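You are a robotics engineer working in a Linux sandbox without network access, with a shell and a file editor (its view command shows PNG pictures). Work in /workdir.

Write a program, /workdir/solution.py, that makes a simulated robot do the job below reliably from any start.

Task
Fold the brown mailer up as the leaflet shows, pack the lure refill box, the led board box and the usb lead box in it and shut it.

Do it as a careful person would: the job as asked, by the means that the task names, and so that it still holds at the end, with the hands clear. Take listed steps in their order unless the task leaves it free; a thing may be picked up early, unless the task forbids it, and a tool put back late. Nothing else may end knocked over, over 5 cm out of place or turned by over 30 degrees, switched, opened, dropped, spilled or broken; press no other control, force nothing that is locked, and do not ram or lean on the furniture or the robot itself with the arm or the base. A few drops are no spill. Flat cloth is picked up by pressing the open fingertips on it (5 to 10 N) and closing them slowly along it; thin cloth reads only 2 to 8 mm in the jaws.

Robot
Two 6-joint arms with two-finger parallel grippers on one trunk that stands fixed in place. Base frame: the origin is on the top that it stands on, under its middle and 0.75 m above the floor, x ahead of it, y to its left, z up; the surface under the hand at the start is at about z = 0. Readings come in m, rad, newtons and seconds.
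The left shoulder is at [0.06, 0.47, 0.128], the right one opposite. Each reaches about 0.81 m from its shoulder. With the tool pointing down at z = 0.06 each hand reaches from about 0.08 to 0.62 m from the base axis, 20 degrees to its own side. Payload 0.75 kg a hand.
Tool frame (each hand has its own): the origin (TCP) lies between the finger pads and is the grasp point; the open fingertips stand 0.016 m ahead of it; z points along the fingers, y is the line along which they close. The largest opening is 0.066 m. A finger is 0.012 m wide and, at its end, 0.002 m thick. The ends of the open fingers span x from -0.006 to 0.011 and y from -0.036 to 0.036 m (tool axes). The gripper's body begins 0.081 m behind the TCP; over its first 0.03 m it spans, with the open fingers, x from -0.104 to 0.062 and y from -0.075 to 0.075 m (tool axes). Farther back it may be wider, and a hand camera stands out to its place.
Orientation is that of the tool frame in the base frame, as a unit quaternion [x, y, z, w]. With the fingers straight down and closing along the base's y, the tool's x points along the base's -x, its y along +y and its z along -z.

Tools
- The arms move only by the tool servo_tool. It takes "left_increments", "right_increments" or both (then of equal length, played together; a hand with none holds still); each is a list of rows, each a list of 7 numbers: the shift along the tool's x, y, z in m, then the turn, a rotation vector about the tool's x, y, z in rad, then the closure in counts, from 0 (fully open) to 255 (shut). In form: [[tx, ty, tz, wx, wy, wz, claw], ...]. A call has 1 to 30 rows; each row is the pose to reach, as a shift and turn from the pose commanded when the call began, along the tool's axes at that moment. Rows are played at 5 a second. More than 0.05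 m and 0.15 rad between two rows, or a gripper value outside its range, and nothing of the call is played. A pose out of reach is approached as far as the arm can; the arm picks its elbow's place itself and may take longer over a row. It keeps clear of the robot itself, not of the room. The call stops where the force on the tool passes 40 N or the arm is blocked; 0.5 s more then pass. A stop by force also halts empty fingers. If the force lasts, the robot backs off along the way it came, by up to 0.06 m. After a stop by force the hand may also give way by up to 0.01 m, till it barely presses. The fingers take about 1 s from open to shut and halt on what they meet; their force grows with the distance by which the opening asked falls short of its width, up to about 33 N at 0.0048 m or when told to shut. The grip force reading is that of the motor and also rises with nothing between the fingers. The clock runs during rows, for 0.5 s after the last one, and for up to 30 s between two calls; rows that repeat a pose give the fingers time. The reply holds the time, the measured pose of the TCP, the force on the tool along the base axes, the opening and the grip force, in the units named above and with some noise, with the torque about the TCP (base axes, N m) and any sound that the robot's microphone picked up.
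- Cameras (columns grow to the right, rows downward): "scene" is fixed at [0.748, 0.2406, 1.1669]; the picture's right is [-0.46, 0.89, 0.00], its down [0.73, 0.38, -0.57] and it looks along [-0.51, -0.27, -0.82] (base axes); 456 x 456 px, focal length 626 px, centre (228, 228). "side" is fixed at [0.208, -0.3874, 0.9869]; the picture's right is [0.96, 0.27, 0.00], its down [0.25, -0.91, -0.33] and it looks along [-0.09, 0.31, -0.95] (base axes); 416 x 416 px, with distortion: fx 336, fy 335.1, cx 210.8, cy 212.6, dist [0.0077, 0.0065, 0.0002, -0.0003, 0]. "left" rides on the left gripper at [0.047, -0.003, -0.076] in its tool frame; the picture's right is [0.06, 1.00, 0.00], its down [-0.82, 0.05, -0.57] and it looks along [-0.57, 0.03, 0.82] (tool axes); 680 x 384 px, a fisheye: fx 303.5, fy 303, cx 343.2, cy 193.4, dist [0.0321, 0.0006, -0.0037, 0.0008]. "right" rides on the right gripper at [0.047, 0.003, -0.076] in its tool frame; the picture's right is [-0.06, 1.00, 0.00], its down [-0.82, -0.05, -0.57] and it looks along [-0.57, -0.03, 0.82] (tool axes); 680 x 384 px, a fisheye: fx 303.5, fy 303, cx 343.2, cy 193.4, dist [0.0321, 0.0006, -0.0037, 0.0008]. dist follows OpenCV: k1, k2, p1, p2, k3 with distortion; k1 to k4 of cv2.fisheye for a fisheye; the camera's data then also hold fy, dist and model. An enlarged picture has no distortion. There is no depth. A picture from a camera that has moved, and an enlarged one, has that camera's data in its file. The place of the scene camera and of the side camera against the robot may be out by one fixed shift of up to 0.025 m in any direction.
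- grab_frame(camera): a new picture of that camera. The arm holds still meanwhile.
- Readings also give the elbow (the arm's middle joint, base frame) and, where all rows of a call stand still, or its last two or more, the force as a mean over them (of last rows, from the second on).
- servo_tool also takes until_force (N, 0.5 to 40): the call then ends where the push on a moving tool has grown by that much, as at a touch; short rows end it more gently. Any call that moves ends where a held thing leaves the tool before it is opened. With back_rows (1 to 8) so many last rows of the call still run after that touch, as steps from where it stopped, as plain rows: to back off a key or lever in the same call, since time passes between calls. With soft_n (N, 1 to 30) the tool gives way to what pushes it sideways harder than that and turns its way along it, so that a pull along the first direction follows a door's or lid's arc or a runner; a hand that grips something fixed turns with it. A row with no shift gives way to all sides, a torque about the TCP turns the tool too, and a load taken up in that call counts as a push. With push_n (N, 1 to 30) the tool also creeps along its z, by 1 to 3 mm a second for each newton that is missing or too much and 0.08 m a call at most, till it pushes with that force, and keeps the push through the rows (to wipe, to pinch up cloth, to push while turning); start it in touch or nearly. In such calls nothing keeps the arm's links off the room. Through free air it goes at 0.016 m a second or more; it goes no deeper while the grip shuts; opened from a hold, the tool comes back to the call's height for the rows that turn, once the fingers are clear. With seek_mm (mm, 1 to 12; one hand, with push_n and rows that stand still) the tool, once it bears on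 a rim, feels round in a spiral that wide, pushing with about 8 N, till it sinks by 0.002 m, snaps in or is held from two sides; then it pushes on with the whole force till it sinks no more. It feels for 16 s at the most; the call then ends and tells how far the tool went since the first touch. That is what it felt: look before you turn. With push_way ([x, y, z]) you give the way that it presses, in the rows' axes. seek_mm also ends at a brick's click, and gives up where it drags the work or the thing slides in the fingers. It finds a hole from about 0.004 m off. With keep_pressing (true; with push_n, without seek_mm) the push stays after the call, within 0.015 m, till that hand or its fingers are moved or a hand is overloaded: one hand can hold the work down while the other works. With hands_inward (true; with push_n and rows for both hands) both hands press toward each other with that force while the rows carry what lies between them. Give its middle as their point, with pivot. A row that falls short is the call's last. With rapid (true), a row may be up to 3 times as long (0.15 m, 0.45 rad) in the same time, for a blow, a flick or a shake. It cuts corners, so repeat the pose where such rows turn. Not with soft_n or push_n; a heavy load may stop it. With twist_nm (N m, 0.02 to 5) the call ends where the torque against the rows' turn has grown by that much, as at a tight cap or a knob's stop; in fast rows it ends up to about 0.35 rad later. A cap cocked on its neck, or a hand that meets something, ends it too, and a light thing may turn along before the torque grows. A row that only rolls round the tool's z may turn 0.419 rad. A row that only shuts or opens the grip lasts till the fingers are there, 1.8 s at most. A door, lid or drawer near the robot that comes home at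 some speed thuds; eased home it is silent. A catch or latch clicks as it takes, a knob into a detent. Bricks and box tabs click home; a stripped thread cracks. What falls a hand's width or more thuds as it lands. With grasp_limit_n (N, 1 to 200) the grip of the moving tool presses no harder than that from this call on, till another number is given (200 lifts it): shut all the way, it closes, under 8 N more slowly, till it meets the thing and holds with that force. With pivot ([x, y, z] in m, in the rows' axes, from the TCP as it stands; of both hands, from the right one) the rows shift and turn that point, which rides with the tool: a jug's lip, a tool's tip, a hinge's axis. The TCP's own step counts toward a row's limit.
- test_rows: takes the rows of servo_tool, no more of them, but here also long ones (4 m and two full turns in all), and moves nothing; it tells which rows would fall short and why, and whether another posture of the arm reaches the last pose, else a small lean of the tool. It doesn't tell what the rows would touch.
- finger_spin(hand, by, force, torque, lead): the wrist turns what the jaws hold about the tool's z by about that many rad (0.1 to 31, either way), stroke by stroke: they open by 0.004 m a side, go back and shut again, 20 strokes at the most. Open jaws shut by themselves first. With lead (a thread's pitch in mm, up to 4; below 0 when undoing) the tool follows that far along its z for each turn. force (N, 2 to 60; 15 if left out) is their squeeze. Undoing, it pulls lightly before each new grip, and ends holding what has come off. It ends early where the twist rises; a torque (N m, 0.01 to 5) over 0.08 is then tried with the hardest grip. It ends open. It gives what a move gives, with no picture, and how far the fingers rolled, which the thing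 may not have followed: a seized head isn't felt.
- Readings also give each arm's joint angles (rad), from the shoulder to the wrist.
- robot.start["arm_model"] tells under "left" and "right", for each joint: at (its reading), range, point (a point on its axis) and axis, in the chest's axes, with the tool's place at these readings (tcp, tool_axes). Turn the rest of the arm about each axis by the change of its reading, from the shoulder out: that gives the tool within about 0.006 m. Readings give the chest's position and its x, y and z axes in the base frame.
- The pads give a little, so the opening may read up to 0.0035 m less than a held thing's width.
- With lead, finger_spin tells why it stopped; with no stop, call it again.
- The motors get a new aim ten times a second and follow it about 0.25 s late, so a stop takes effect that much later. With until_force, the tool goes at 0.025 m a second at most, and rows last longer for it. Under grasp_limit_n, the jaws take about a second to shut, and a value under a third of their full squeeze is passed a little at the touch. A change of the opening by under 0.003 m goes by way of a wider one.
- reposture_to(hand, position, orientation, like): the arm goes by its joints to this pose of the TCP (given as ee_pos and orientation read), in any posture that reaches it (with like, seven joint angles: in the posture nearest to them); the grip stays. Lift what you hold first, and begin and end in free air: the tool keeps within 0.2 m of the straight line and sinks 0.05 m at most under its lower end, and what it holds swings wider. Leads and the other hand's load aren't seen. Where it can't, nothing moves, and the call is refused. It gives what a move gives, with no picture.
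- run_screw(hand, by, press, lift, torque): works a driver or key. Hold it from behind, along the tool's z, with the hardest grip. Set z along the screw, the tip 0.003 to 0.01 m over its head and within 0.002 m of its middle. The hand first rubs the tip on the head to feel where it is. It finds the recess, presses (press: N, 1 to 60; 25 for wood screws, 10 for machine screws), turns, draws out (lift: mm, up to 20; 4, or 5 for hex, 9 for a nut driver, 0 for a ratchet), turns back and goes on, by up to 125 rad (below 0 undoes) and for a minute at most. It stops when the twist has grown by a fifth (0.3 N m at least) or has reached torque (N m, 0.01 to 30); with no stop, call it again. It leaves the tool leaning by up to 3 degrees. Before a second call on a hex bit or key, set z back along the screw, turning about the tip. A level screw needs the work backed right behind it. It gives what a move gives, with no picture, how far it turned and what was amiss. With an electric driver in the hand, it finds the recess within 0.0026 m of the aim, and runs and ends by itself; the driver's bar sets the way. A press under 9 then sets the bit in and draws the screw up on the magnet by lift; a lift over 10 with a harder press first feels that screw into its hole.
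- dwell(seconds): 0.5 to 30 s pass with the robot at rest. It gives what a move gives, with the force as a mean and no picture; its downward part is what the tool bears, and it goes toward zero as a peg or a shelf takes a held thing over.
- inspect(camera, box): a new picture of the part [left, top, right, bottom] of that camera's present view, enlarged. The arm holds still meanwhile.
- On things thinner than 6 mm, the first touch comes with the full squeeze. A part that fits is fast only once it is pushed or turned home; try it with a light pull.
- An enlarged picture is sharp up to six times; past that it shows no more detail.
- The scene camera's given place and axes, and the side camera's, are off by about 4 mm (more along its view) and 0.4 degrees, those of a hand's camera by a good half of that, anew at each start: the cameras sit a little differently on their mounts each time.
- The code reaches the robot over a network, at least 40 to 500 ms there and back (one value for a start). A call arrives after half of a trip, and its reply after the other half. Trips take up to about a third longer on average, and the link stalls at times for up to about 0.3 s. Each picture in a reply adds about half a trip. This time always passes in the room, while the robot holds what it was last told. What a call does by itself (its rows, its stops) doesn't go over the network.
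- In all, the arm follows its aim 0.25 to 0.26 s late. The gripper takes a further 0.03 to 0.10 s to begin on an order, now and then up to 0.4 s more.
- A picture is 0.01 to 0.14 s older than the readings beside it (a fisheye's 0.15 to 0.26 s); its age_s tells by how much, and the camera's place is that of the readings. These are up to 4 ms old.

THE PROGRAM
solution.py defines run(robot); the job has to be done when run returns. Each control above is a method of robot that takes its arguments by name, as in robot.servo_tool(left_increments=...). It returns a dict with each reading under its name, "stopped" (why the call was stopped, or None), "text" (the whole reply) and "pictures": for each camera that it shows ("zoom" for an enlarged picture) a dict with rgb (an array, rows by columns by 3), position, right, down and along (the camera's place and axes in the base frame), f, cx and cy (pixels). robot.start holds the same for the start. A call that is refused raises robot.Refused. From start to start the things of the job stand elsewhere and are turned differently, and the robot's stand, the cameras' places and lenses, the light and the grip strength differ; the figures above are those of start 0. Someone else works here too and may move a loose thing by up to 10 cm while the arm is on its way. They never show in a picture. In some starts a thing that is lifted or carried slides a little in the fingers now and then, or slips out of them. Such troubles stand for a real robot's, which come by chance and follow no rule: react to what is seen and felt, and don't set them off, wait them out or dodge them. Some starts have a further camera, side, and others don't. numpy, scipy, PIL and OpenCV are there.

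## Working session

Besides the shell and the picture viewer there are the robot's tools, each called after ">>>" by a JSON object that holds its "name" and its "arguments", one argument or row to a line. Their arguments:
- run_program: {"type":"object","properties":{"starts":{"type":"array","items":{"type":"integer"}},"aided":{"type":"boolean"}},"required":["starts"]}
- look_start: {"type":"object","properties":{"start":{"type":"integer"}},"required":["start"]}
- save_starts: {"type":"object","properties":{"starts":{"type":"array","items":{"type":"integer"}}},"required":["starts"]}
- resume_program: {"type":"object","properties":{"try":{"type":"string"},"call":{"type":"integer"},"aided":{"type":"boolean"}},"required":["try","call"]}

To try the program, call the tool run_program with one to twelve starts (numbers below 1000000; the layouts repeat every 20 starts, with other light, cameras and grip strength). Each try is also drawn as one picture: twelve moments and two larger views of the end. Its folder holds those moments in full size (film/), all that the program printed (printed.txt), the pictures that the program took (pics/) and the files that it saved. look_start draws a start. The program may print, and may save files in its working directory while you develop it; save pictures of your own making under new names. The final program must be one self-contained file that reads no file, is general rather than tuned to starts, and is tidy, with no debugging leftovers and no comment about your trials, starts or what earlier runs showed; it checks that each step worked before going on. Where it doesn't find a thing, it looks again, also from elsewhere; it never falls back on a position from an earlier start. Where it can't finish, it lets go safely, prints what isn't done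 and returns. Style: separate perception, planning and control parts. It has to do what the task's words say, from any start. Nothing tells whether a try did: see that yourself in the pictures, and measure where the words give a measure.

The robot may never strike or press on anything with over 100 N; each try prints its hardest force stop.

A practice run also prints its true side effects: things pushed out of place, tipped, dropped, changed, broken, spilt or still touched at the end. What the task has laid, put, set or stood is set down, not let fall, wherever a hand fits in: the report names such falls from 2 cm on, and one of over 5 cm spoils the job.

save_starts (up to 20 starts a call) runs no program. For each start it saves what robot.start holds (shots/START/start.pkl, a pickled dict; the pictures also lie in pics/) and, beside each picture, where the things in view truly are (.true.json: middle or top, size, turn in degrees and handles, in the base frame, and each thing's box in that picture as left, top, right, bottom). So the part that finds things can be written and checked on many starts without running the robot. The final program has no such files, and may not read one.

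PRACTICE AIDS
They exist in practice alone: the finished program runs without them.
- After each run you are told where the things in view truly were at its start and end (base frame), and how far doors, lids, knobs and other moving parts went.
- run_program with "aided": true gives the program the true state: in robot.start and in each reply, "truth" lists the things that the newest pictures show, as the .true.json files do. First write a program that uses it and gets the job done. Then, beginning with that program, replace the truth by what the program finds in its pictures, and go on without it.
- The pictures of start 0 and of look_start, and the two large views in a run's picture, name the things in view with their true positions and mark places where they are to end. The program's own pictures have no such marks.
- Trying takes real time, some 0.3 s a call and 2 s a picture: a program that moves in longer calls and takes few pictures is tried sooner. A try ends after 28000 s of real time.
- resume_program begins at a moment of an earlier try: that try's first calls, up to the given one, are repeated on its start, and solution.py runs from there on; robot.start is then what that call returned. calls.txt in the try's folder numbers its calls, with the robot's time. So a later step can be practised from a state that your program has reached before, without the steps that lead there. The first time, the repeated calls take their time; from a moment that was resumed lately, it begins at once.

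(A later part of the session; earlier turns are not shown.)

```bash
cd /workdir; sed -n '404,420p' runs/063_start66/calls.txt | cut -c1-260; grep -n "TEXT 41[0-9]" runs/063_start66/out.txt | cut -c1-300; ls runs/063_start66/pics | tail -400 | grep -E "^4[0-3]" | tr '\n' ' '; cat src/g_bench.py
```

```text
404 806.5 s reposture_to
405 810.0 s servo_tool
406 810.1 s grab_frame
407 812.7 s servo_tool
408 814.3 s servo_tool
409 817.4 s servo_tool
410 819.8 s servo_tool
411 822.8 s servo_tool
412 825.6 s servo_tool
413 825.8 s inspect
414 826.1 s inspect
415 827.3 s reposture_to
416 829.2 s servo_tool
417 829.4 s grab_frame
418 829.7 s grab_frame
419 830.0 s grab_frame
420 830.3 s grab_frame
247:   TEXT 410 ['hardest press of base, trunk or arm so far: 36 N']
249:   TEXT 411 ['hardest press of base, trunk or arm so far: 36 N', 'stopped in row 12 (left hand): the held thing left the tool; the commanded pose is now the measured one']
250:   TEXT 412 ['hardest press of base, trunk or arm so far: 36 N']
252:   TEXT 416 ['hardest press of base, trunk or arm so far: 36 N']


RAISED = vec(0, -0.6, 1.6, 0, 2.05, 0)
CREDIBLE, SPOTTED = 0.7, 0.5


class Bench:
    """Moves the arms about safely and looks at things; holds what is known of the scene.

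    mailer is the mailer as it should be now, and seen as it was last measured; level is how high it is filled.
    firm holds the angles of the creases that latched tabs keep as they are.
    """

    def __init__(self, robot):
        self.robot, self.driver = robot, Driver(robot)
        self.arms = self.driver.arms
        self.calibration, self.room, self.mailer, self.seen = Calibration(), None, None, None
        self.firsts = {name: View(picture, name, self.arms[name].read_q if name in SHOULDERS else None)
                       for name, picture in robot.start["pictures"].items()}
        self.fixed = [name for name in self.firsts if name not in SHOULDERS]
        self.first_hands = [arm.tool[:3, 3] for arm in self.arms.values()]
        self.level, self.firm, self.slips = CARD, {}, {}
        self.rng = np.random.default_rng(1)

    @property
    def chains(self):
        return {side: arm.chain for side, arm in self.arms.items()}

    @property
    def shape(self):
        return Shape(self.mailer.folds)

    @property
    def card(self):
        return card_points(self.mailer.frames())

    def place_for(self, side):
        """Where an arm has to take the mailer to be, by what its own camera showed last."""
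        return pose(p=-self.slips.get(side, np.zeros(3))) @ self.mailer.place

    # ---- Travelling ----

    def surroundings(self, side, other_at=None):
        other = self.arms[OTHER[side]]
        q, opening = other_at or (other.q, other.opening)
        return Surroundings(self.arms[side].chain, self.room, self.card, Body(other.chain, q[None], opening))

    def routes(self, goals, order, clearance):
        """Waypoints for the arms if they go to their goals (posture and opening) in this order, or None."""
        ways = {}
        for side in order:
            arm, (goal, opening) = self.arms[side], goals[side]
            around = self.surroundings(side, goals[OTHER[side]] if ways else None)
            if len(order) > 1 and not ways and Body(arm.chain, goal[None], opening).gaps(around.other)[0] < 70:
                return None
            ways[side] = around.route(arm.wanted, goal, (arm.grip, opening), clearance + 22 * arm.loaded, self.rng)
            if ways[side] is None:
                return None
        return ways

    def travel(self, goals, clearances=(25, 8)):
        """Bring one arm or both to their goals; tells whether there was a way."""
        options = itertools.product(clearances, itertools.permutations(goals))
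        ways = next(filter(None, (self.routes(goals, order, clearance) for clearance, order in options)), None)
        for side, waypoints in (ways or {}).items():
            if not self.driver.swing(side, waypoints, goals[side][1]):
                self.back_off(side)
                return False
        return ways is not None

    def back_off(self, side, opening=None):
        """Draw a hand back along its fingers and a little up."""
        arm = self.arms[side]
        tool, opening = arm.tool, arm.opening if opening is None else opening
        drawn = nudged(tool, vec(*(10 * Z - 45 * tool[:3, 2]), 0, 0, 0))
        self.driver.follow(side, [Key(tool, opening), Key(drawn if joint_room(arm.chain.joints(drawn)) > -0.1 else tool, opening)])

    def parked(self, side):
        """The arm drawn up high, out of the scene camera's way and with its own camera toward the mailer."""
        chain, middle = self.arms[side].chain, self.mailer.place[:3, 3]
        way, swerves = middle - SHOULDERS[side], vec(0, -0.5, 0.5, -1, 1)
        q = RAISED + np.outer(np.clip(np.arctan2(way[1], way[0]) + swerves, -2.1, 2.1), np.eye(6)[0])
        way = middle - chain.tool(q)[:, :3, 3]
        q[:, 5] = wrap(q[:, 0] - np.arctan2(way[:, 1], way[:, 0]))
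        eye = self.calibration.camera(self.firsts["scene"])[:3, 3]
        balls = np.concatenate([chain.spheres(q), (chain.tool(q) @ vec((0, 0, -40, 1), (0, 0, -120, 1)).T)[:, :3].swapaxes(1, 2)], 1) - eye
        misses = np.linalg.norm(np.cross(balls[:, :, None], unit(self.card[::25] - eye)), axis=-1)
        return q[np.argmin(np.mean(misses.min(1) < 75, 1) + 0.06 * np.abs(swerves))]

    def is_parked(self, side):
        arm = self.arms[side]
        return np.abs(arm.wanted - self.parked(side)).max() < 0.3 and arm.grip == OPEN

    def park(self, *sides):
        for _ in range(3):
            goals = {side: (self.parked(side), OPEN) for side in sides if not self.is_parked(side)}
            if not goals or self.travel(goals):
                return
            for side in goals:
                self.back_off(side)
        raise Trouble("an arm finds no way out")

    # ---- Looking ----

    def pixels(self, source, points):
        """Where the points would now lie in a camera's whole picture, and that picture's size."""
        whole = self.firsts[source]
        camera = whole.pose
        if source in SHOULDERS:
            camera = self.arms[source].tool @ inverse(Chain(source).tool(whole.read_q)) @ whole.read_pose
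        return whole.project(points, camera), vec(*whole.size)

    def shoot(self, source, points=None):
        """A view from a camera; enlarged round the points, if any are given and they leave room for that."""
        pixels, size = self.pixels(source, np.zeros((1, 3)) if points is None else points)
        low, high = pixels.min(0), pixels.max(0)
        half = max(0.56 * (high - low).max(), 40)
        if points is None or half > 0.55 * size.min():
            picture = self.robot.grab_frame(camera=source)["pictures"][source]
        else:
            half = min(half, size.min() / 2)
            middle = np.clip((low + high) / 2, half, size - half)
            box = [int(v) for v in (*(middle - half), *(middle + half))]
            picture = self.robot.inspect(camera=source, box=box)["pictures"]["zoom"]
        view = View(picture, source, self.arms[source].read_q if source in SHOULDERS else None)
        view.pose = self.calibration.camera(view)
        view.hide_robot([(arm.chain, arm.q, arm.opening, arm.loaded) for arm in self.arms.values()], source)
        return view

    def glance(self, sources, *creases):
        """Measure the mailer with these cameras as the arms stand; tells whether it was made out, with these creases about as expected."""
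        sight = measure([self.shoot(source, self.card) for source in sources], self.mailer, self.seen, self.firm)
        needed = CREDIBLE + (0.09 if creases else -0.1 * (self.mailer.offset(sight.mailer) < 6))
        surprise = max((abs(sight.mailer.folds[name] - self.mailer.folds[name]) for name in creases), default=0)
        if sight.share < needed or sight.doubtful(creases) or surprise > rad(30):
            return False
        self.mailer, self.seen, self.slips = sight.mailer, sight.mailer, sight.slips
        return True

    def make_out(self, views):
        """The best fit to the views: of the mailer as expected or as it was before, on its floor or tipped, there or moved far."""
        def guesses():
            shapes = [self.mailer] if self.mailer is self.seen else [self.mailer, self.seen.folded(self.firm)]
            shapes += [shape.folded({"tipped": not shape.folds.get("tipped")}) for shape in shapes if 0 < shape.folds["back"] < rad(65)]
            yield self.mailer, self.seen
            yield from ((shape, shape) for shape in shapes if shape.folds.get("tipped") != self.mailer.folds.get("tipped"))
            for shape in shapes if best.share < 0.7 else ():
                found = relocate(views, shape)
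                yield found, self.seen.moved(found.place) if shape is self.mailer else found
            yield best.mailer, best.mailer

        best = None
        for guess in guesses():
            best = max(filter(None, (best, measure(views, *guess, self.firm))), key=lambda sight: sight.share)
            if best.share >= 0.85:
                break
        return best

    def observe(self, *creases):
        """Measure the mailer with the arms out of the way, and from elsewhere till the creases are certain."""
        self.park(*SHOULDERS)
        views = [self.shoot(source, self.card) for source in ("scene", *SHOULDERS)]
        for attempt in range(5):
            sight = self.make_out(views)
            if sight.share >= CREDIBLE:
                self.mailer = sight.mailer
                if not sight.doubtful(creases) or attempt >= 2:
                    self.seen, self.slips = self.mailer, {}
                    return
            points = self.card[CARD_PANELS == NAMES.index((sight.doubtful(creases) or ["floor"])[0])]
            views.append(self.peer(points, [view.pose[:3, 3] for view in views], self.card))
        raise Trouble("the mailer cannot be made out")

    def peer(self, points, eyes, framed):
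        """A hand camera's view of the points, from a free place that shows them and is far from the eyes used so far."""
        options = []
        for side, chain in self.chains.items():
            q = viewpoints(chain, points.mean(0), (260, 380), (0, 60), 300, self.rng)[:25]
            for posture in q[self.surroundings(side).gaps(q, OPEN) > 50] if len(q) else ():
                eye = apply(chain.tool(posture), CAMERA_AT)
                shown = np.mean(first_hit(self.mailer.frames(), eye, points)[1] > 0.98)
                options.append((shown * min(cdist([eye], eyes).min(), 250), side, posture))
        for _, side, posture in sorted(options, key=lambda option: -option[0])[:4]:
            if self.travel({side: (posture, OPEN)}, (25,)):
                view = self.shoot(side, framed)
                self.park(side)
                return view
        raise Trouble("no hand can get a better look")

    def is_inside(self, places):
        return box_gap(apply(inverse(self.mailer.place), places[..., :3, 3])[..., :2], vec(OUTER_X, BACK_Y)) < 0

    def support(self, places):
        """The height of what a small box would stand on at these places."""
        on_board = box_gap(apply(inverse(self.room.board), places[..., :3, 3])[..., :2], BOARD_SIZE[:2] / 2) < 0
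        return np.where(self.is_inside(places), self.level, BOARD_SIZE[2] * on_board)

    def neighbours(self, view, parcel, place):
        """The boxes still to be packed after this one that show close to it, each with its place."""
        others = PARCELS[[other.name for other in PARCELS].index(parcel.name) + 1:]
        sought = [(other, find_parcel([view], other, place, 88, self.support)) for other in others]
        return [(other, found.place) for other, found in sought if found.score > 0.8 * SPOTTED]

    def locate(self, parcel, near):
        """The place of a small box; the search widens round a pose, with ever more views."""
        region = near[:3, 3] * vec(1, 1, 0) + rim_spots(vec(130, 130), 0, 20, 3)
        views = [self.shoot(source, region) for source in self.fixed]
        for attempt, reach in enumerate((130, 200, 200, 300, 300)):
            if attempt == 1:
                self.park(*SHOULDERS)
                views = [self.shoot(source) for source in self.firsts]
            elif attempt:
                views.append(self.peer(region, [view.pose[:3, 3] for view in views], None))
            found = find_parcel(views, parcel, near, reach, self.support)
            if found.score > SPOTTED:
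                return found.place
        raise Trouble(f"the {parcel.name} is not to be found")

    # ---- Getting to know the scene ----

    def survey(self):
        """Draw the arms up, find blank, board and leaflet, and calibrate arms and cameras against the blank."""
        for side, arm in self.arms.items():
            self.driver.swing(side, [np.append(arm.q[0], RAISED[1:])], OPEN)
        for _ in range(3):
            views = [self.shoot(source) for source in self.fixed]
            self.mailer = self.seen = Mailer(self.search(views, find_blank, "the mailer's blank"))
            for side in SHOULDERS:
                self.driver.swing(side, [self.parked(side)], OPEN)
                views.append(self.shoot(side))
            self.furnish(views)
            if self.calibrate():
                for view in views:
                    view.pose = self.calibration.camera(view)
                return self.furnish(views)
        raise Trouble("the cameras cannot be calibrated against the blank")

    def search(self, views, finder, what):
        """The place of a thing; while the views don't show it, the raised hands look round and add more."""
        for waist, side in [*itertools.product((0, 0.9, -0.9, 1.9, -1.9), SHOULDERS), (None, None)]:
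            found = finder(views)
            if found.score > (0.6 if side else 0.4):
                return found.place
            if side:
                inward = -np.sign(SHOULDERS[side][1])
                self.driver.swing(side, [np.append(np.clip(inward + waist, -2.15, 2.15), RAISED[1:])], OPEN)
                views.append(self.shoot(side))
        raise Trouble(f"{what} is not to be found")

    def furnish(self, views):
        board = self.search(views, functools.partial(find_board, blank=self.mailer), "the board")
        leaflet = self.search(views, functools.partial(find_leaflet, blank=self.mailer), "the leaflet")
        self.room = Room(self.mailer.place, board, leaflet, self.first_hands)

    def calibrate(self):
        """Look at the flat blank from many postures; tells whether all went well and the blank lay still."""
        def use(view):
            self.calibration.sight(view, self.mailer)
            self.mailer = self.seen = self.calibration.solve(self.mailer)
            for name, arm in self.arms.items():
                arm.chain = Chain(name, self.calibration.errors[name])

        self.calibration = Calibration()
        for source in self.fixed:
            use(self.shoot(source, self.card))
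        for side, arm in self.arms.items():
            visited = []
            while self.calibration.count(side) < 7 and len(visited) < self.calibration.count(side) + 5:
                visited.append(self.fresh_viewpoint(side, visited))
                if self.travel({side: (visited[-1], OPEN)}, (25,)):
                    use(self.shoot(side))
            self.park(side)
        before = self.mailer
        return min(map(self.calibration.count, SHOULDERS)) == 7 and self.glance(self.fixed) and before.offset(self.mailer) < 5

    def fresh_viewpoint(self, side, visited):
        """A free posture that shows the blank and differs most from the visited ones."""
        chain, around = self.arms[side].chain, self.surroundings(side)
        targets = apply(self.mailer.place, self.rng.uniform((-70, -20, 0), (70, 110, 0), (3000, 3)))
        farthest = 300 if visited else 380
        q = viewpoints(chain, targets, (farthest - 110, farthest), (0, 55), len(targets), self.rng)
        scale = vec(3, 2, 2, 1.5, 1.5, 0.7)
        novelty = cdist(q * scale, np.array(visited) * scale).min(1) if visited else -np.abs(q - self.parked(side)).sum(1)
        for candidate in q[np.argsort(-np.minimum(novelty, 2.2) - 0.2 * self.rng.random(len(q)))]:
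            if around.gaps(candidate[None], OPEN)[0] > 55:
                return candidate
        raise Trouble(f"the {side} hand cannot get a look at the blank")
```

View /workdir/runs/063_start66/f695.png

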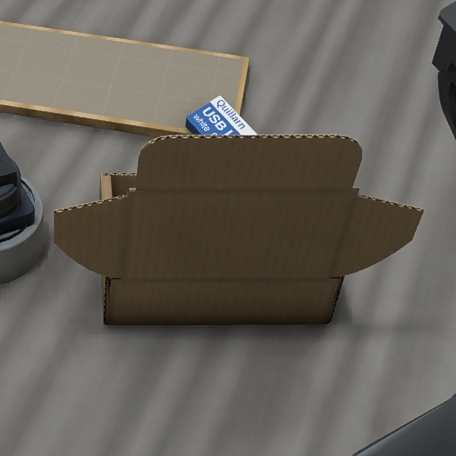

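```bash
cd /workdir; W=190 ./lg 063 41 "overfold" | grep -v "anchor" | sed -n '8,110p'
```

```text
  [91] glance sh0.73 mv [-0.5 -1.1  0.3]
[93] set+grip r tip [-38.4 -62.9  43. ] err [-0.1 -0.7 -1.3] F [ 2.  2. -0.] op 2.1
  [97] glance sh0.84 mv [ 2.6 -0.1  0.2] FW~1
 slide R:alo=-40,asi=0,fli=-1 [ 297.9 -175.7  149.9] -> [  77.9 -195.7 -170.1] 14
  [101] glance sh0.75 mv [-0.3 -0.8  0. ]
[103] set+grip r tip [ 42.1 -59.9  41. ] err [ 0.4  1.5 -3.3] F [-0.  5.  0.] op 1.9
  [107] glance sh0.81 mv [-0.9 -1.9  0.1] FW~1
 slide R:alo=40,asi=0,fli=1 [  78.5 -193.6 -170. ] -> [ 298.5 -173.6  150. ] 14
  [110] glance sh0.72 mv [-2.1 -0.1 -0.6]
[112] set+grip r tip [-41.4 -60.3  44.5] err [ 0.5  0.3 -1.2] F [0. 1. 1.] op 2.7
  [116] glance sh0.84 mv [ 3.4 -0.1 -0.5] FW~1
 plan ('lift', 'back') 2.5 R:azi=150,lea=52,rol=45,fol=0,ris=0 L:alo=-30,asi=-24,fli=-1 8s
  [120] glance sh0.72 mv [-0.5  1.  -0.2] RIW~90
[122] set+grip l tip [ 32.4 -60.4  41.5] err [ 0.5  1.1 -2.6] F [ 2. -2.  1.] op 2.1
[123] rock l tip [ 42.1 -60.8  73.7] err [  1.7   0.7 -12.8] F [-5.  6. -0.] op 2.1
[125] down l tip [ 31.4 -68.2  42. ] err [-0.4 -6.4 -2.1] F [ 13. -13.   3.] op 2.7
[126] shift l tip [ 32.8 -36.1   1.3] err [ 0.6 -6.1 -3.8] F [-6.  0. 24.] op 66.2
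[127] fold r tip [-91.3  58.  139.5] err [  0.4 -16.8   5. ] F [2. 2. 0.] op 0.0
  [133] NO sh0.83 mv [19.  -9.1  0.7] BW~2
  [138] seen sh0.94 mv [ 19.9 -10.3   0.9] BW~1
== FW=82 LLW=32 call 138 t=296 cpu=31 @17:17:47 
 plan ('lift', 'back') 2.27 R:azi=150,lea=52,rol=90,fol=0,ris=0 L:alo=-30,asi=-24,fli=1 3s
  [142] glance sh0.79 mv [ 0.5 -1.5 -0. ]
[144] set+grip l tip [ 29.4 -64.8  44.6] err [ 0.2 -0.5 -1.3] F [ 1. -1. -0.] op 2.2
[145] rock l tip [ 38.8 -63.7  77. ] err [  0.6   0.6 -11.9] F [-5.  5. -1.] op 2.2
[147] down l tip [ 29.3 -64.5  45. ] err [ 0.  -0.3 -1. ] F [ 7. -5.  1.] op 2.2
[148] shift l tip [ 33.1 -31.7   3.3] err [ 3.5 -1.7 -3.9] F [-4.  1. 20.] op 65.7
[149] fold r tip [-91.2  56.1 141.7] err [  0.5 -16.4   6. ] F [3. 3. 0.] op 0.1
  [155] NO sh0.89 mv [ 9.4 -3.4 -3.1] BW~2
  [160] seen sh0.95 mv [10.8 -4.4 -3.1] BW~1
== FW=82 LLW=32 call 160 t=351 cpu=37 @17:19:28 
 plan ('lift', 'back') 2.44 R:azi=150,lea=52,rol=135,fol=0,ris=0 L:alo=-30,asi=-24,fli=-1 3s
  [164] glance sh0.84 mv [0.9 0.4 0.2]
[166] set+grip l tip [ 30.4 -62.3  44.6] err [-1.4  0.  -0.1] F [ 0. -1. -0.] op 2.5
[167] rock l tip [ 40.1 -62.4  77.2] err [-0.3 -0.1 -9.9] F [-5.  5. -0.] op 2.5
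[169] down l tip [ 31.2 -64.2  45.4] err [-0.7 -1.9  0.8] F [ 6. -4.  1.] op 2.4
[170] shift l tip [ 35.1 -32.5   0.6] err [ 2.9 -3.7 -5.1] F [-6.  4. 21.] op 66.1
[171] fold r tip [-90.3  53.5 145. ] err [  0.1 -17.9   7.7] F [ 2.  3. -0.] op 0.1
  [177] NO sh0.88 mv [17.6  0.8 -7.2] BW~1
  [182] seen sh0.92 mv [18.4  0.  -7.1] BW~1
== FW=82 LLW=33 call 182 t=408 cpu=43 @17:21:15 
 slide R:alo=-40,asi=0,fli=-1 [ 260.3 -133.2  140.3] -> [ 300.3 -173.2  150.3] 4
  [184] glance sh0.79 mv [ 0.8 -0.4  0.1]
[186] set+grip r tip [ 43.2 -63.2  43.4] err [ 1.4 -0.5 -1.3] F [ 2. -5.  5.] op 2.0
  [190] glance sh0.87 mv [ 1.  -3.7 -0.1] FW~1
 plan ('lift', 'back') 1.89 R:azi=150,lea=52,rol=90,fol=0,ris=0 L:alo=-30,asi=-24,fli=-1 3s
  [194] glance sh0.75 mv [-0.2  1.4  0.2]
[196] set+grip l tip [ 33.1 -61.7  39.8] err [ 1.4 -0.4 -3.9] F [-4.  3. -0.] op 2.4
[197] rock l tip [ 41.1 -60.5  75.6] err [  0.8   0.7 -10.4] F [-5.  5. -0.] op 2.3
[199] down l tip [ 31.7 -62.4  42.7] err [-0.1 -1.2 -0.9] F [ 7. -5. -0.] op 2.3
[200] shift l tip [ 34.2 -29.8   0.8] err [ 2.1 -1.5 -3.9] F [-10.   9.  20.] op 66.0
[201] fold r tip [-88.7  52.1 141.4] err [  2.5 -19.    5.2] F [3. 3. 0.] op 0.3
  [207] NO sh0.89 mv [18.6  2.2 -6.6] BW~2
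  [212] seen sh0.91 mv [19.2  1.7 -6.5] BW~1
== FW=82 LLW=32 call 212 t=478 cpu=49 @17:23:19 
 slide R:alo=40,asi=30,fli=-1 [ 283.2 -162.7  143.8] -> [ 103.2 -102.7 -156.2] 16
  [214] glance sh0.77 mv [ 0.2 -0.2  0.1]
[216] set+grip r tip [-37.3 -62.6  43.7] err [ 1.2  0.2 -1.1] F [ 2.  5. -0.] op 2.1
  [221] glance sh0.83 mv [-1.5 -2.4  0.7] FW~1
 plan ('lift', 'back') 1.36 R:azi=135,lea=46,rol=135,fol=0,ris=0 L:alo=30,asi=12,fli=-1 3s
  [225] glance sh0.79 mv [ 1.3  2.5 -0.1]
[227] set+grip l tip [-27.6 -63.1  43.2] err [ 0.4 -0.1 -3. ] F [1. 3. 0.] op 2.2
[228] rock l tip [-17.6 -63.1  99.5] err [ 0.4 -0.  -1.7] F [-3. -6. -1.] op 2.2
[230] down l tip [-26.8 -63.6  44. ] err [ 1.2 -0.6 -2.2] F [1. 1. 5.] op 2.7
[231] shift l tip [-29.  -32.8   2.7] err [-0.8 -2.4 -3.5] F [ 1.  1. 24.] op 65.6
[232] fold r tip [-83.9  49.3 144.2] err [  6.6 -23.7   6.5] F [ 4.  2. -0.] op 0.0
  [238] NO sh0.92 mv [  8.3 -10.9  -3.7] BW~1
  [243] seen sh0.95 mv [  7.8 -11.   -3.7] BW~1
== FW=83 LLW=32 call 243 t=551 cpu=55 @17:25:49 
 slide R:alo=40,asi=30,fli=1 [  91.7  -95.9 -159.3] -> [ 271.7 -155.9  150.7] 16
  [245] glance sh0.75 mv [ 0.3 -1.8 -0.2]
[247] set+grip r tip [-40.2 -61.1  36.2] err [ 1.1  0.3 -7. ] F [-4. -6.  0.] op 1.8
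  [252] NO sh0.76 mv [ 1.5 -1.5  0.1] FW~1
  [256] seen sh0.92 mv [ 1.5 -1.2  0.1] FW~1
 plan ('lift', 'back') 2.49 R:azi=150,lea=52,rol=45,fol=0,ris=0 L:alo=-30,asi=-24,fli=-1 4s
  [260] glance sh0.72 mv [0.2 1.7 0.1]
[262] set+grip l tip [ 32.5 -62.6  43.8] err [ 0.7  0.8 -0.6] F [ 4. -5.  0.] op 2.7
[263] rock l tip [ 40.9 -61.   77.7] err [ 0.6  2.4 -9.2] F [-4.  5. -1.] op 2.4
[265] down l tip [ 31.5 -60.4  52.3] err [-0.1  2.8  7.7] F [ 8. -7.  6.] op 2.4
[266] shift l tip [ 36.4 -30.1   0.9] err [ 4.2 -1.3 -4.8] F [-5.  4. 21.] op 65.7
[267] fold r tip [-90.2  53.  140.7] err [  1.4 -17.5   6.2] F [2. 3. 0.] op 0.0
  [273] NO sh0.89 mv [16.7  7.1 -8. ] BW~2
  [278] seen sh0.91 mv [17.8  5.2 -7.8] BW~1
== FW=82 LLW=32 call 278 t=631 cpu=62 @17:28:24 
KeyError: 'dev: stuck'
```

```bash
cd /workdir; W=190 ./lg 063 55 "right" | awk '/plan .*roll/{f=1} f' | grep -v anchor | head -100; echo; W=230 ./lg 063 66 | awk "/plan .*'roll', \('inner', 1/{f=1} f" | head -40
```

```text
 plan ('roll', ('inner', -1)) 1.55 R:alo=-24,asi=0,fli=-1 L:alo=-30,asi=-24,fli=-1 3s
  [352] glance sh0.81 mv [-1.2  0.4 -0.1]
[354] set+grip l tip [ 29.9 -71.6  41.8] err [-1.1  0.2  1.9] F [ 4. -4.  0.] op 2.6
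[355] rock l tip [ 36.7 -73.8  58.7] err [ -0.   -1.8 -12.5] F [-5.  4. -1.] op 2.6
[357] down l tip [ 31.  -56.2  45.8] err [-0.  -1.7  2.3] F [ 3. -4. 10.] op 2.6
[358] raise r tip [-111.3  -27.    75.1] err [-3.7  0.6 -1.1] F [-8. -2.  1.] op 54.8
[359] fold r tip [-77.6 -28.9  51.1] err [-0.2 -1.1  2.7] F [-4. -4.  6.] op 41.2
[362] finish r tip [-75.6 -33.   28.8] err [ 5.9 -4.9 10.9] F [ 6.  4. 32.] op 37.7
[363] clamp r tip [-81.9 -34.6  27.8] err [ 7.4 -6.4 12.7] F [10.  3. 29.] op 33.9
[365] latch r tip [-84.3 -34.2  27.4] err [ 5.  -5.9 12.4] F [ 6.  7. 21.] op 33.2
[369] clamp r tip [-85.  -34.6  28.5] err [ 4.3 -6.2 13.5] F [ 7.  1. 27.] op 32.1
[371] latch r tip [-85.9 -34.6  27.3] err [ 3.4 -6.3 12.3] F [ 5.  6. 20.] op 31.3
[375] clamp r tip [-86.7 -34.7  28.3] err [ 2.7 -6.4 13.3] F [ 4.  1. 26.] op 29.4
[377] latch r tip [-87.5 -34.2  26.7] err [ 1.9 -5.9 11.7] F [2. 3. 9.] op 28.5
  [382] NO sh0.89 mv [-22.3   4.9  -0.7] LIW~10
  [386] seen sh0.80 mv [-21.8   9.   -0.7] LIW~4
== FW=71 BW=74 LFE=87 LBE=90 LLW=59 LOW=51 LWT=53 LIW=43 RFE=93 RBE=93 call 386 t=701 cpu=91 @17:33:18 
 slide R:alo=-40,asi=0,fli=1 [ 195.5 -238.6  143.3] -> [ 255.5 -178.6  -66.7] 16
  [388] glance sh0.76 mv [-0.9 -3.8 -1.3] r[0,0,4]
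[390] set+grip r tip [ 39.7 -71.   38.9] err [ 1.5 -0.3  0.9] F [ 1. -1.  8.] op 1.8
  [395] glance sh0.82 mv [ 0.3 -2.6  1. ] FW~1
 plan ('unfold', ('wing', -1)) 1.22 L:alo=174.5,asi=60,fli=1 R:x=125,y=-20,azi=30,lea=16,rol=0 3s
  [399] glance sh0.87 mv [1.8 2.8 0.3]
[401] set+grip r tip [126.4 -18.7   0.7] err [ 0.2 -0.5 -3. ] F [-2. -2. 30.] op 61.7
[403] set+grip l tip [-96.1  59.1 122.1] err [ 2.1 -0.6 -0.6] F [ 0.  1. -0.] op 2.0
[404] fold l tip [-108.6   95.8  111.2] err [ 3.  -2.3 -1.3] F [-2. -4.  0.] op 1.9
  [409] glance sh0.86 mv [ 0.2 -2.9  0.2] LLW~1 l[3,2,0]
== FW=69 BW=71 LFE=82 LBE=86 LOW=51 LWT=50 LIW=46 RFE=92 RBE=92 call 409 t=748 cpu=95 @17:34:47 
 plan ('right', 'back') 0.86 L:azi=135,lea=56,rol=225,fol=0,ris=0 R:x=120,y=-20,azi=30,lea=46,rol=270 0s
  [413] glance sh0.89 mv [-0.3 -0.3  0.1]
[415] set+grip r tip [120.5 -18.5   0.9] err [ 0.1  0.1 -1.9] F [-1. -5. 38.] op 0.0
[417] fold l tip [-93.   48.1 129.6] err [ 0.1  8.  -8.4] F [ 5.  5. -0.] op 0.0
  [423] glance sh0.90 mv [-0.  -1.3  0.3] BW~0
== FW=70 BW=92 LFE=82 LBE=85 LOW=50 LWT=50 LIW=46 RFE=93 RBE=95 call 423 t=780 cpu=97 @17:35:51 
 slide R:alo=-40,asi=0,fli=1 [ 252.3 -182.2  -64.8] -> [ 212.3 -182.2  155.2] 15
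  [426] glance sh0.65 mv [-3.5  2.   0.5]
[428] set+grip r tip [ 37.7 -71.6  40.5] err [-0.3 -0.5 -0.2] F [ 2. -3.  0.] op 2.3
  [432] glance sh0.80 mv [-1.2  1.2  0.4] FW~1
 plan ('roll', ('inner', -1)) 0.75 R:alo=-24,asi=0,fli=-1 L:alo=-60,asi=-12,fli=-1 4s
  [436] glance sh0.78 mv [1.4 0.5 0.3]
[438] set+grip l tip [ 61.2 -69.6  40.9] err [0.3 0.9 0.6] F [ 3. -4.  0.] op 2.4
[440] down l tip [ 60.7 -55.8  44.2] err [-0.2 -0.6  1.1] F [ 2. -6.  8.] op 2.4
   TEXT 441 ['stopped in row 8 (right hand): the force on the tool passed its limit at 48 N (the readings are from after the stop); the commanded pose is now the measured one']
[441] raise STOPPED r tip [-76.8 -26.6  76.4] err [0. 0. 0.] F [1. 1. 0.] op 29.4
  [446] glance sh0.85 mv [-0.5  4.7  2.4] LIW~5
== FW=73 BW=89 LFE=86 LBE=80 LOW=47 LWT=48 LIW=46 RFE=91 RBE=92 call 446 t=826 cpu=103 @17:37:23 
 plan ('roll', ('inner', -1)) 1.1 R:alo=-24,asi=0,fli=-1 L:alo=-45,asi=-24,fli=1 0s
  [452] glance sh0.75 mv [-2.4 -0.4  0. ]
[454] set+grip l tip [ 43.1 -69.8  40.5] err [ 0.4 -0.5 -1.8] F [-2.  2.  1.] op 2.1
[456] down l tip [ 43.8 -57.5  42.9] err [ 1.  -1.1 -1.3] F [ 1. -5. 10.] op 2.1
   TEXT 457 ['stopped in row 10 (right hand): the force on the tool passed its limit at 48 N (the readings are from after the stop); the commanded pose is now the measured one']
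[457] raise STOPPED r tip [-77.2 -26.4  76.9] err [0. 0. 0.] F [-1. -0.  1.] op 31.8
  [462] glance sh0.86 mv [-0.6  0.9  2.1] LIW~5
== FW=72 BW=87 LFE=86 LBE=77 LOW=47 LWT=48 LIW=45 RFE=92 RBE=92 call 462 t=849 cpu=104 @17:38:10 
Held up: the arms cannot get at the mailer to fold the left back ear.
  [471] seen sh0.90 mv [ 0.3  0.7 -0.1]
 plan ('roll', ('inner', -1)) 0.9 R:alo=-12,asi=0,fli=-1 L:alo=-45,asi=-24,fli=1 0s
  [475] glance sh0.76 mv [-0.9 -1.9  0.6]
[477] set+grip l tip [ 43.8 -69.3  37.7] err [ 1.   0.7 -5.1] F [-2.  5.  0.] op 2.0
[479] down l tip [ 44.3 -56.6  39.8] err [ 1.4  0.2 -5. ] F [ 1. -7.  9.] op 2.0
   TEXT 480 ['stopped in row 10 (right hand): the force on the tool passed its limit at 49 N (the readings are from after the stop); the commanded pose is now the measured one']
[480] raise STOPPED r tip [-75.1 -14.3  76.7] err [0. 0. 0.] F [1. 1. 0.] op 30.1
  [485] glance sh0.88 mv [-2.1  3.6  2.1] LIW~6
== FW=72 BW=86 LFE=88 LBE=82 LOW=47 LWT=46 LIW=46 RFE=93 RBE=93 call 485 t=887 cpu=113 @17:39:30 
 plan ('roll', ('inner', -1)) 1.25 R:alo=-24,asi=0,fli=-1 L:alo=-30,asi=-36,fli=1 0s
  [491] glance sh0.71 mv [ 0.4 -2.2 -0. ]
[493] set+grip l tip [ 30.3 -73.   39.2] err [ 2.2 -2.5 -4.5] F [-2.  5.  0.] op 1.7
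[495] down l tip [ 29.2 -57.8  41. ] err [ 1.  -0.9 -4.8] F [ 2. -6.  8.] op 1.7
   TEXT 496 ['stopped in row 10 (right hand): the force on the tool passed its limit at 44 N (the readings are from after the stop); the commanded pose is now the measured one']
[496] raise STOPPED r tip [-75.5 -26.1  79.7] err [0. 0. 0.] F [1. 2. 8.] op 38.6
  [501] glance sh0.88 mv [-5.5  2.6  1.8] LIW~6
== FW=72 BW=86 LFE=86 LBE=82 LOW=47 LWT=46 LIW=46 RFE=94 RBE=92 call 501 t=908 cpu=115 @17:40:19 
KeyError: 'dev: stuck'


 plan ('roll', ('inner', 1)) 4.13 L:alo=12,asi=0,fli=1 R:alo=60,asi=0,fli=1 5s
  [307] glance sh0.79 mv [-4.   0.  -0.1]
[309] set+grip r tip [-60.6 -60.2  43.4] err [ 0.5 -0.2 -0.8] F [-1. -2.  0.] op 2.1
[310] rock r tip [-68.9 -59.9  53.3] err [-0.5  0.1  0.4] F [ 3.  3. -0.] op 2.1
[312] down r tip [-60.9 -57.3  43.5] err [ 0.  -1.2 -0.9] F [-1. -3.  8.] op 2.3
[313] raise l tip [111.5 -13.9  66.9] err [ 4.4  0.1 -7.3] F [ 3. -9.  1.] op 54.3
[314] fold l tip [ 78.1 -15.9  49.4] err [ 1.3 -1.7  2.9] F [1. 8. 1.] op 40.2
   TEXT 317 ['the left forearm leant on something, up to 17 N']
[317] finish l tip [ 80.7 -17.9  27.2] err [-0.  -3.4 11.3] F [-1.  3.  2.] op 37.2
   TEXT 318 ['the left forearm leant on something, up to 15 N']
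[318] clamp l tip [ 83.9 -17.8  27.1] err [-4.8 -3.3 14.1] F [ -5. -11.  10.] op 20.7
   TEXT 320 ['the left forearm leant on something, up to 36 N', 'hardest press of base, trunk or arm so far: 36 N']
[320] latch l tip [ 81.7 -17.3  27.7] err [-6.9 -2.7 14.7] F [ -6. -10.  12.] op 9.2
   HEARD 322 {'heard': 'click, click'}
   TEXT 322 ['heard: click, click', 'hardest press of base, trunk or arm so far: 36 N']
   TEXT 324 ['hardest press of base, trunk or arm so far: 36 N']
[324] clamp l tip [ 88.9 -14.1  13.2] err [ 0.1 -0.   0.3] F [-2. -2.  0.] op 9.4
   TEXT 326 ['the left forearm leant on something, up to 18 N', 'hardest press of base, trunk or arm so far: 36 N']
[326] latch l tip [ 82.1 -14.7  14.1] err [-6.5 -0.6  1.2] F [-9. -9.  6.] op 9.5
   TEXT 328 ['hardest press of base, trunk or arm so far: 36 N']
  [331] NO sh0.79 mv [-3.5 -7.3  9.5] RIW~0
   TEXT 332 ['hardest press of base, trunk or arm so far: 36 N']
  [335] seen sh0.86 mv [-3.  -7.   9.6] RIW~0
== FW=88 BW=86 LFE=90 LBE=90 LOW=90 LWT=80 LIW=100 RFE=90 RBE=90 ROW=90 RWT=80 RIW=99 call 335 t=689 cpu=70 @17:30:55 
  locate lure refill box [112.4 206.7 141.3] 12.0 calls 2 true None
 slide R:alo=-40,asi=0,fli=-1 [ 128.8 -127.8   38.2] -> [188.8 -87.8 148.2] 12
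   TEXT 338 ['hardest press of base, trunk or arm so far: 36 N']
  [339] glance sh0.78 mv [-1.7 -1.8  0.4]
   TEXT 340 ['hardest press of base, trunk or arm so far: 36 N']
   TEXT 341 ['hardest press of base, trunk or arm so far: 36 N']
[341] set+grip r tip [ 41.4 -57.8  41.6] err [-0.1  0.3 -1.6] F [-3. -1. -0.] op 1.7
   TEXT 342 ['hardest press of base, trunk or arm so far: 36 N']
   TEXT 343 ['hardest press of base, trunk or arm so far: 36 N']
  [345] glance sh0.82 mv [ 1.8 -1.3 -0.2] FW~1
 plan ('pack', 'lure refill box') 0.0 L:asi=20,fli=1 2s
   TEXT 346 ['hardest press of base, trunk or arm so far: 36 N']
   TEXT 347 ['hardest press of base, trunk or arm so far: 36 N']
   TEXT 349 ['hardest press of base, trunk or arm so far: 36 N']
   TEXT 350 ['hardest press of base, trunk or arm so far: 36 N']
   TEXT 351 ['hardest press of base, trunk or arm so far: 36 N']
```

```bash
cd /workdir; grep -n "def find_parcel" -A42 src/d_vision.py; cat my/bd.py; ls runs/063_start41/*.png runs/063_start55/*.png
```

```text
506:def find_parcel(views, parcel, near, reach, support):
507-    """A small box within reach of a pose: first by its colour, then by its rim. support tells what height it stands at."""
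508-    half, top = parcel.size[:2] / 2, parcel.size[2]
509-
510-    def tint(view):
511-        return np.dstack([view.brown - np.median(view.brown), 2 * (view.green - np.median(view.green))])
512-
513-    @functools.cache
514-    def colour(view):
515-        return 0.22 * ramp(tint(view) @ parcel.tint - 1.3 * np.abs(tint(view) @ (parcel.tint[::-1] * (1, -1))), 0.03, 0.2)
516-
517-    @functools.cache
518-    def printed(view):
519-        white = view.light - np.median(view.light) - 2 * np.maximum(tint(view)[..., 0] + 0.05, 0)
520-        return np.maximum(colour(view), 0.22 * ramp(white, 0.03, 0.3))
521-
522-    def spots(gaps, height):
523-        return np.vstack([rim_spots(half - 3, 3 + gap, height, 5) for gap in gaps])
524-
525-    def rim(view):
526-        outside, eye = spots((1.5, 3, 5, 8), top), apply(inverse(found.place), view.pose[:3, 3])
527-        outward = np.sign(outside[:, :2]) * (np.abs(outside[:, :2]) > half)
528-        outside[np.sum((eye - outside)[:, :2] * outward, 1) > 0, 2] = 0
529-        return Pattern(printed, spots((-1.5, -3, -5, -8), top), outside)
530-
531-    def round_about(place, reach, stride, degrees):
532-        places = planar(*place[:2, 3], heading(place)) @ place_grid(*[np.arange(-reach, reach + 1, stride)] * 2, degrees)
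533-        places[:, 2, 3] = support(places)
534-        return places
535-
536-    blob = Pattern(colour, np.vstack([rim_spots(vec(gap, gap), 3, top, 2) for gap in (4, 8, 12)]), rim_spots(vec(36, 36), 26, top, 6))
537-    rough = best_place(views, lambda view: blob, round_about(near, reach, 8, [0]), 8, 0)
538-    whole = Pattern(printed, spots((-4, -9), top), spots((9, 15), top / 2))
539-    found = best_place(views, lambda view: whole, round_about(rough.place, 28, 4, np.arange(0, 180, 7.5)), 4, 7.5)
540-    found = best_place(views, rim, round_about(found.place, 10, 2, np.arange(-15, 16, 3)), 2, 3)
541-    return Found(min(2 * rough.score, found.score), found.place)
import sys; sys.path.insert(0,'/workdir')
from exp import *
P=builtins.print
run=sys.argv[1]
fs=sorted(glob.glob(f'runs/{run}/st/*.pkl'),key=lambda f:int(os.path.basename(f)[:-4]))
b,_=pickle.load(open(fs[0],'rb'))
P('board',xyt(b.room.board),'leaf',xyt(b.room.leaflet),'blank',xyt(b.mailer.place))
ims=[cv2.imread(f) for f in sorted(glob.glob(f'runs/{run}/film/*.png'))]
P(ims[0].shape)
ims=[cv2.resize(i,None,fx=500/i.shape[1],fy=500/i.shape[1]) for i in ims]
cv2.imwrite('my/g.png',np.vstack([np.hstack(ims[i:i+4]) for i in (0,4,8)]))
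runs/063_start41/film.png
runs/063_start55/film.png
```

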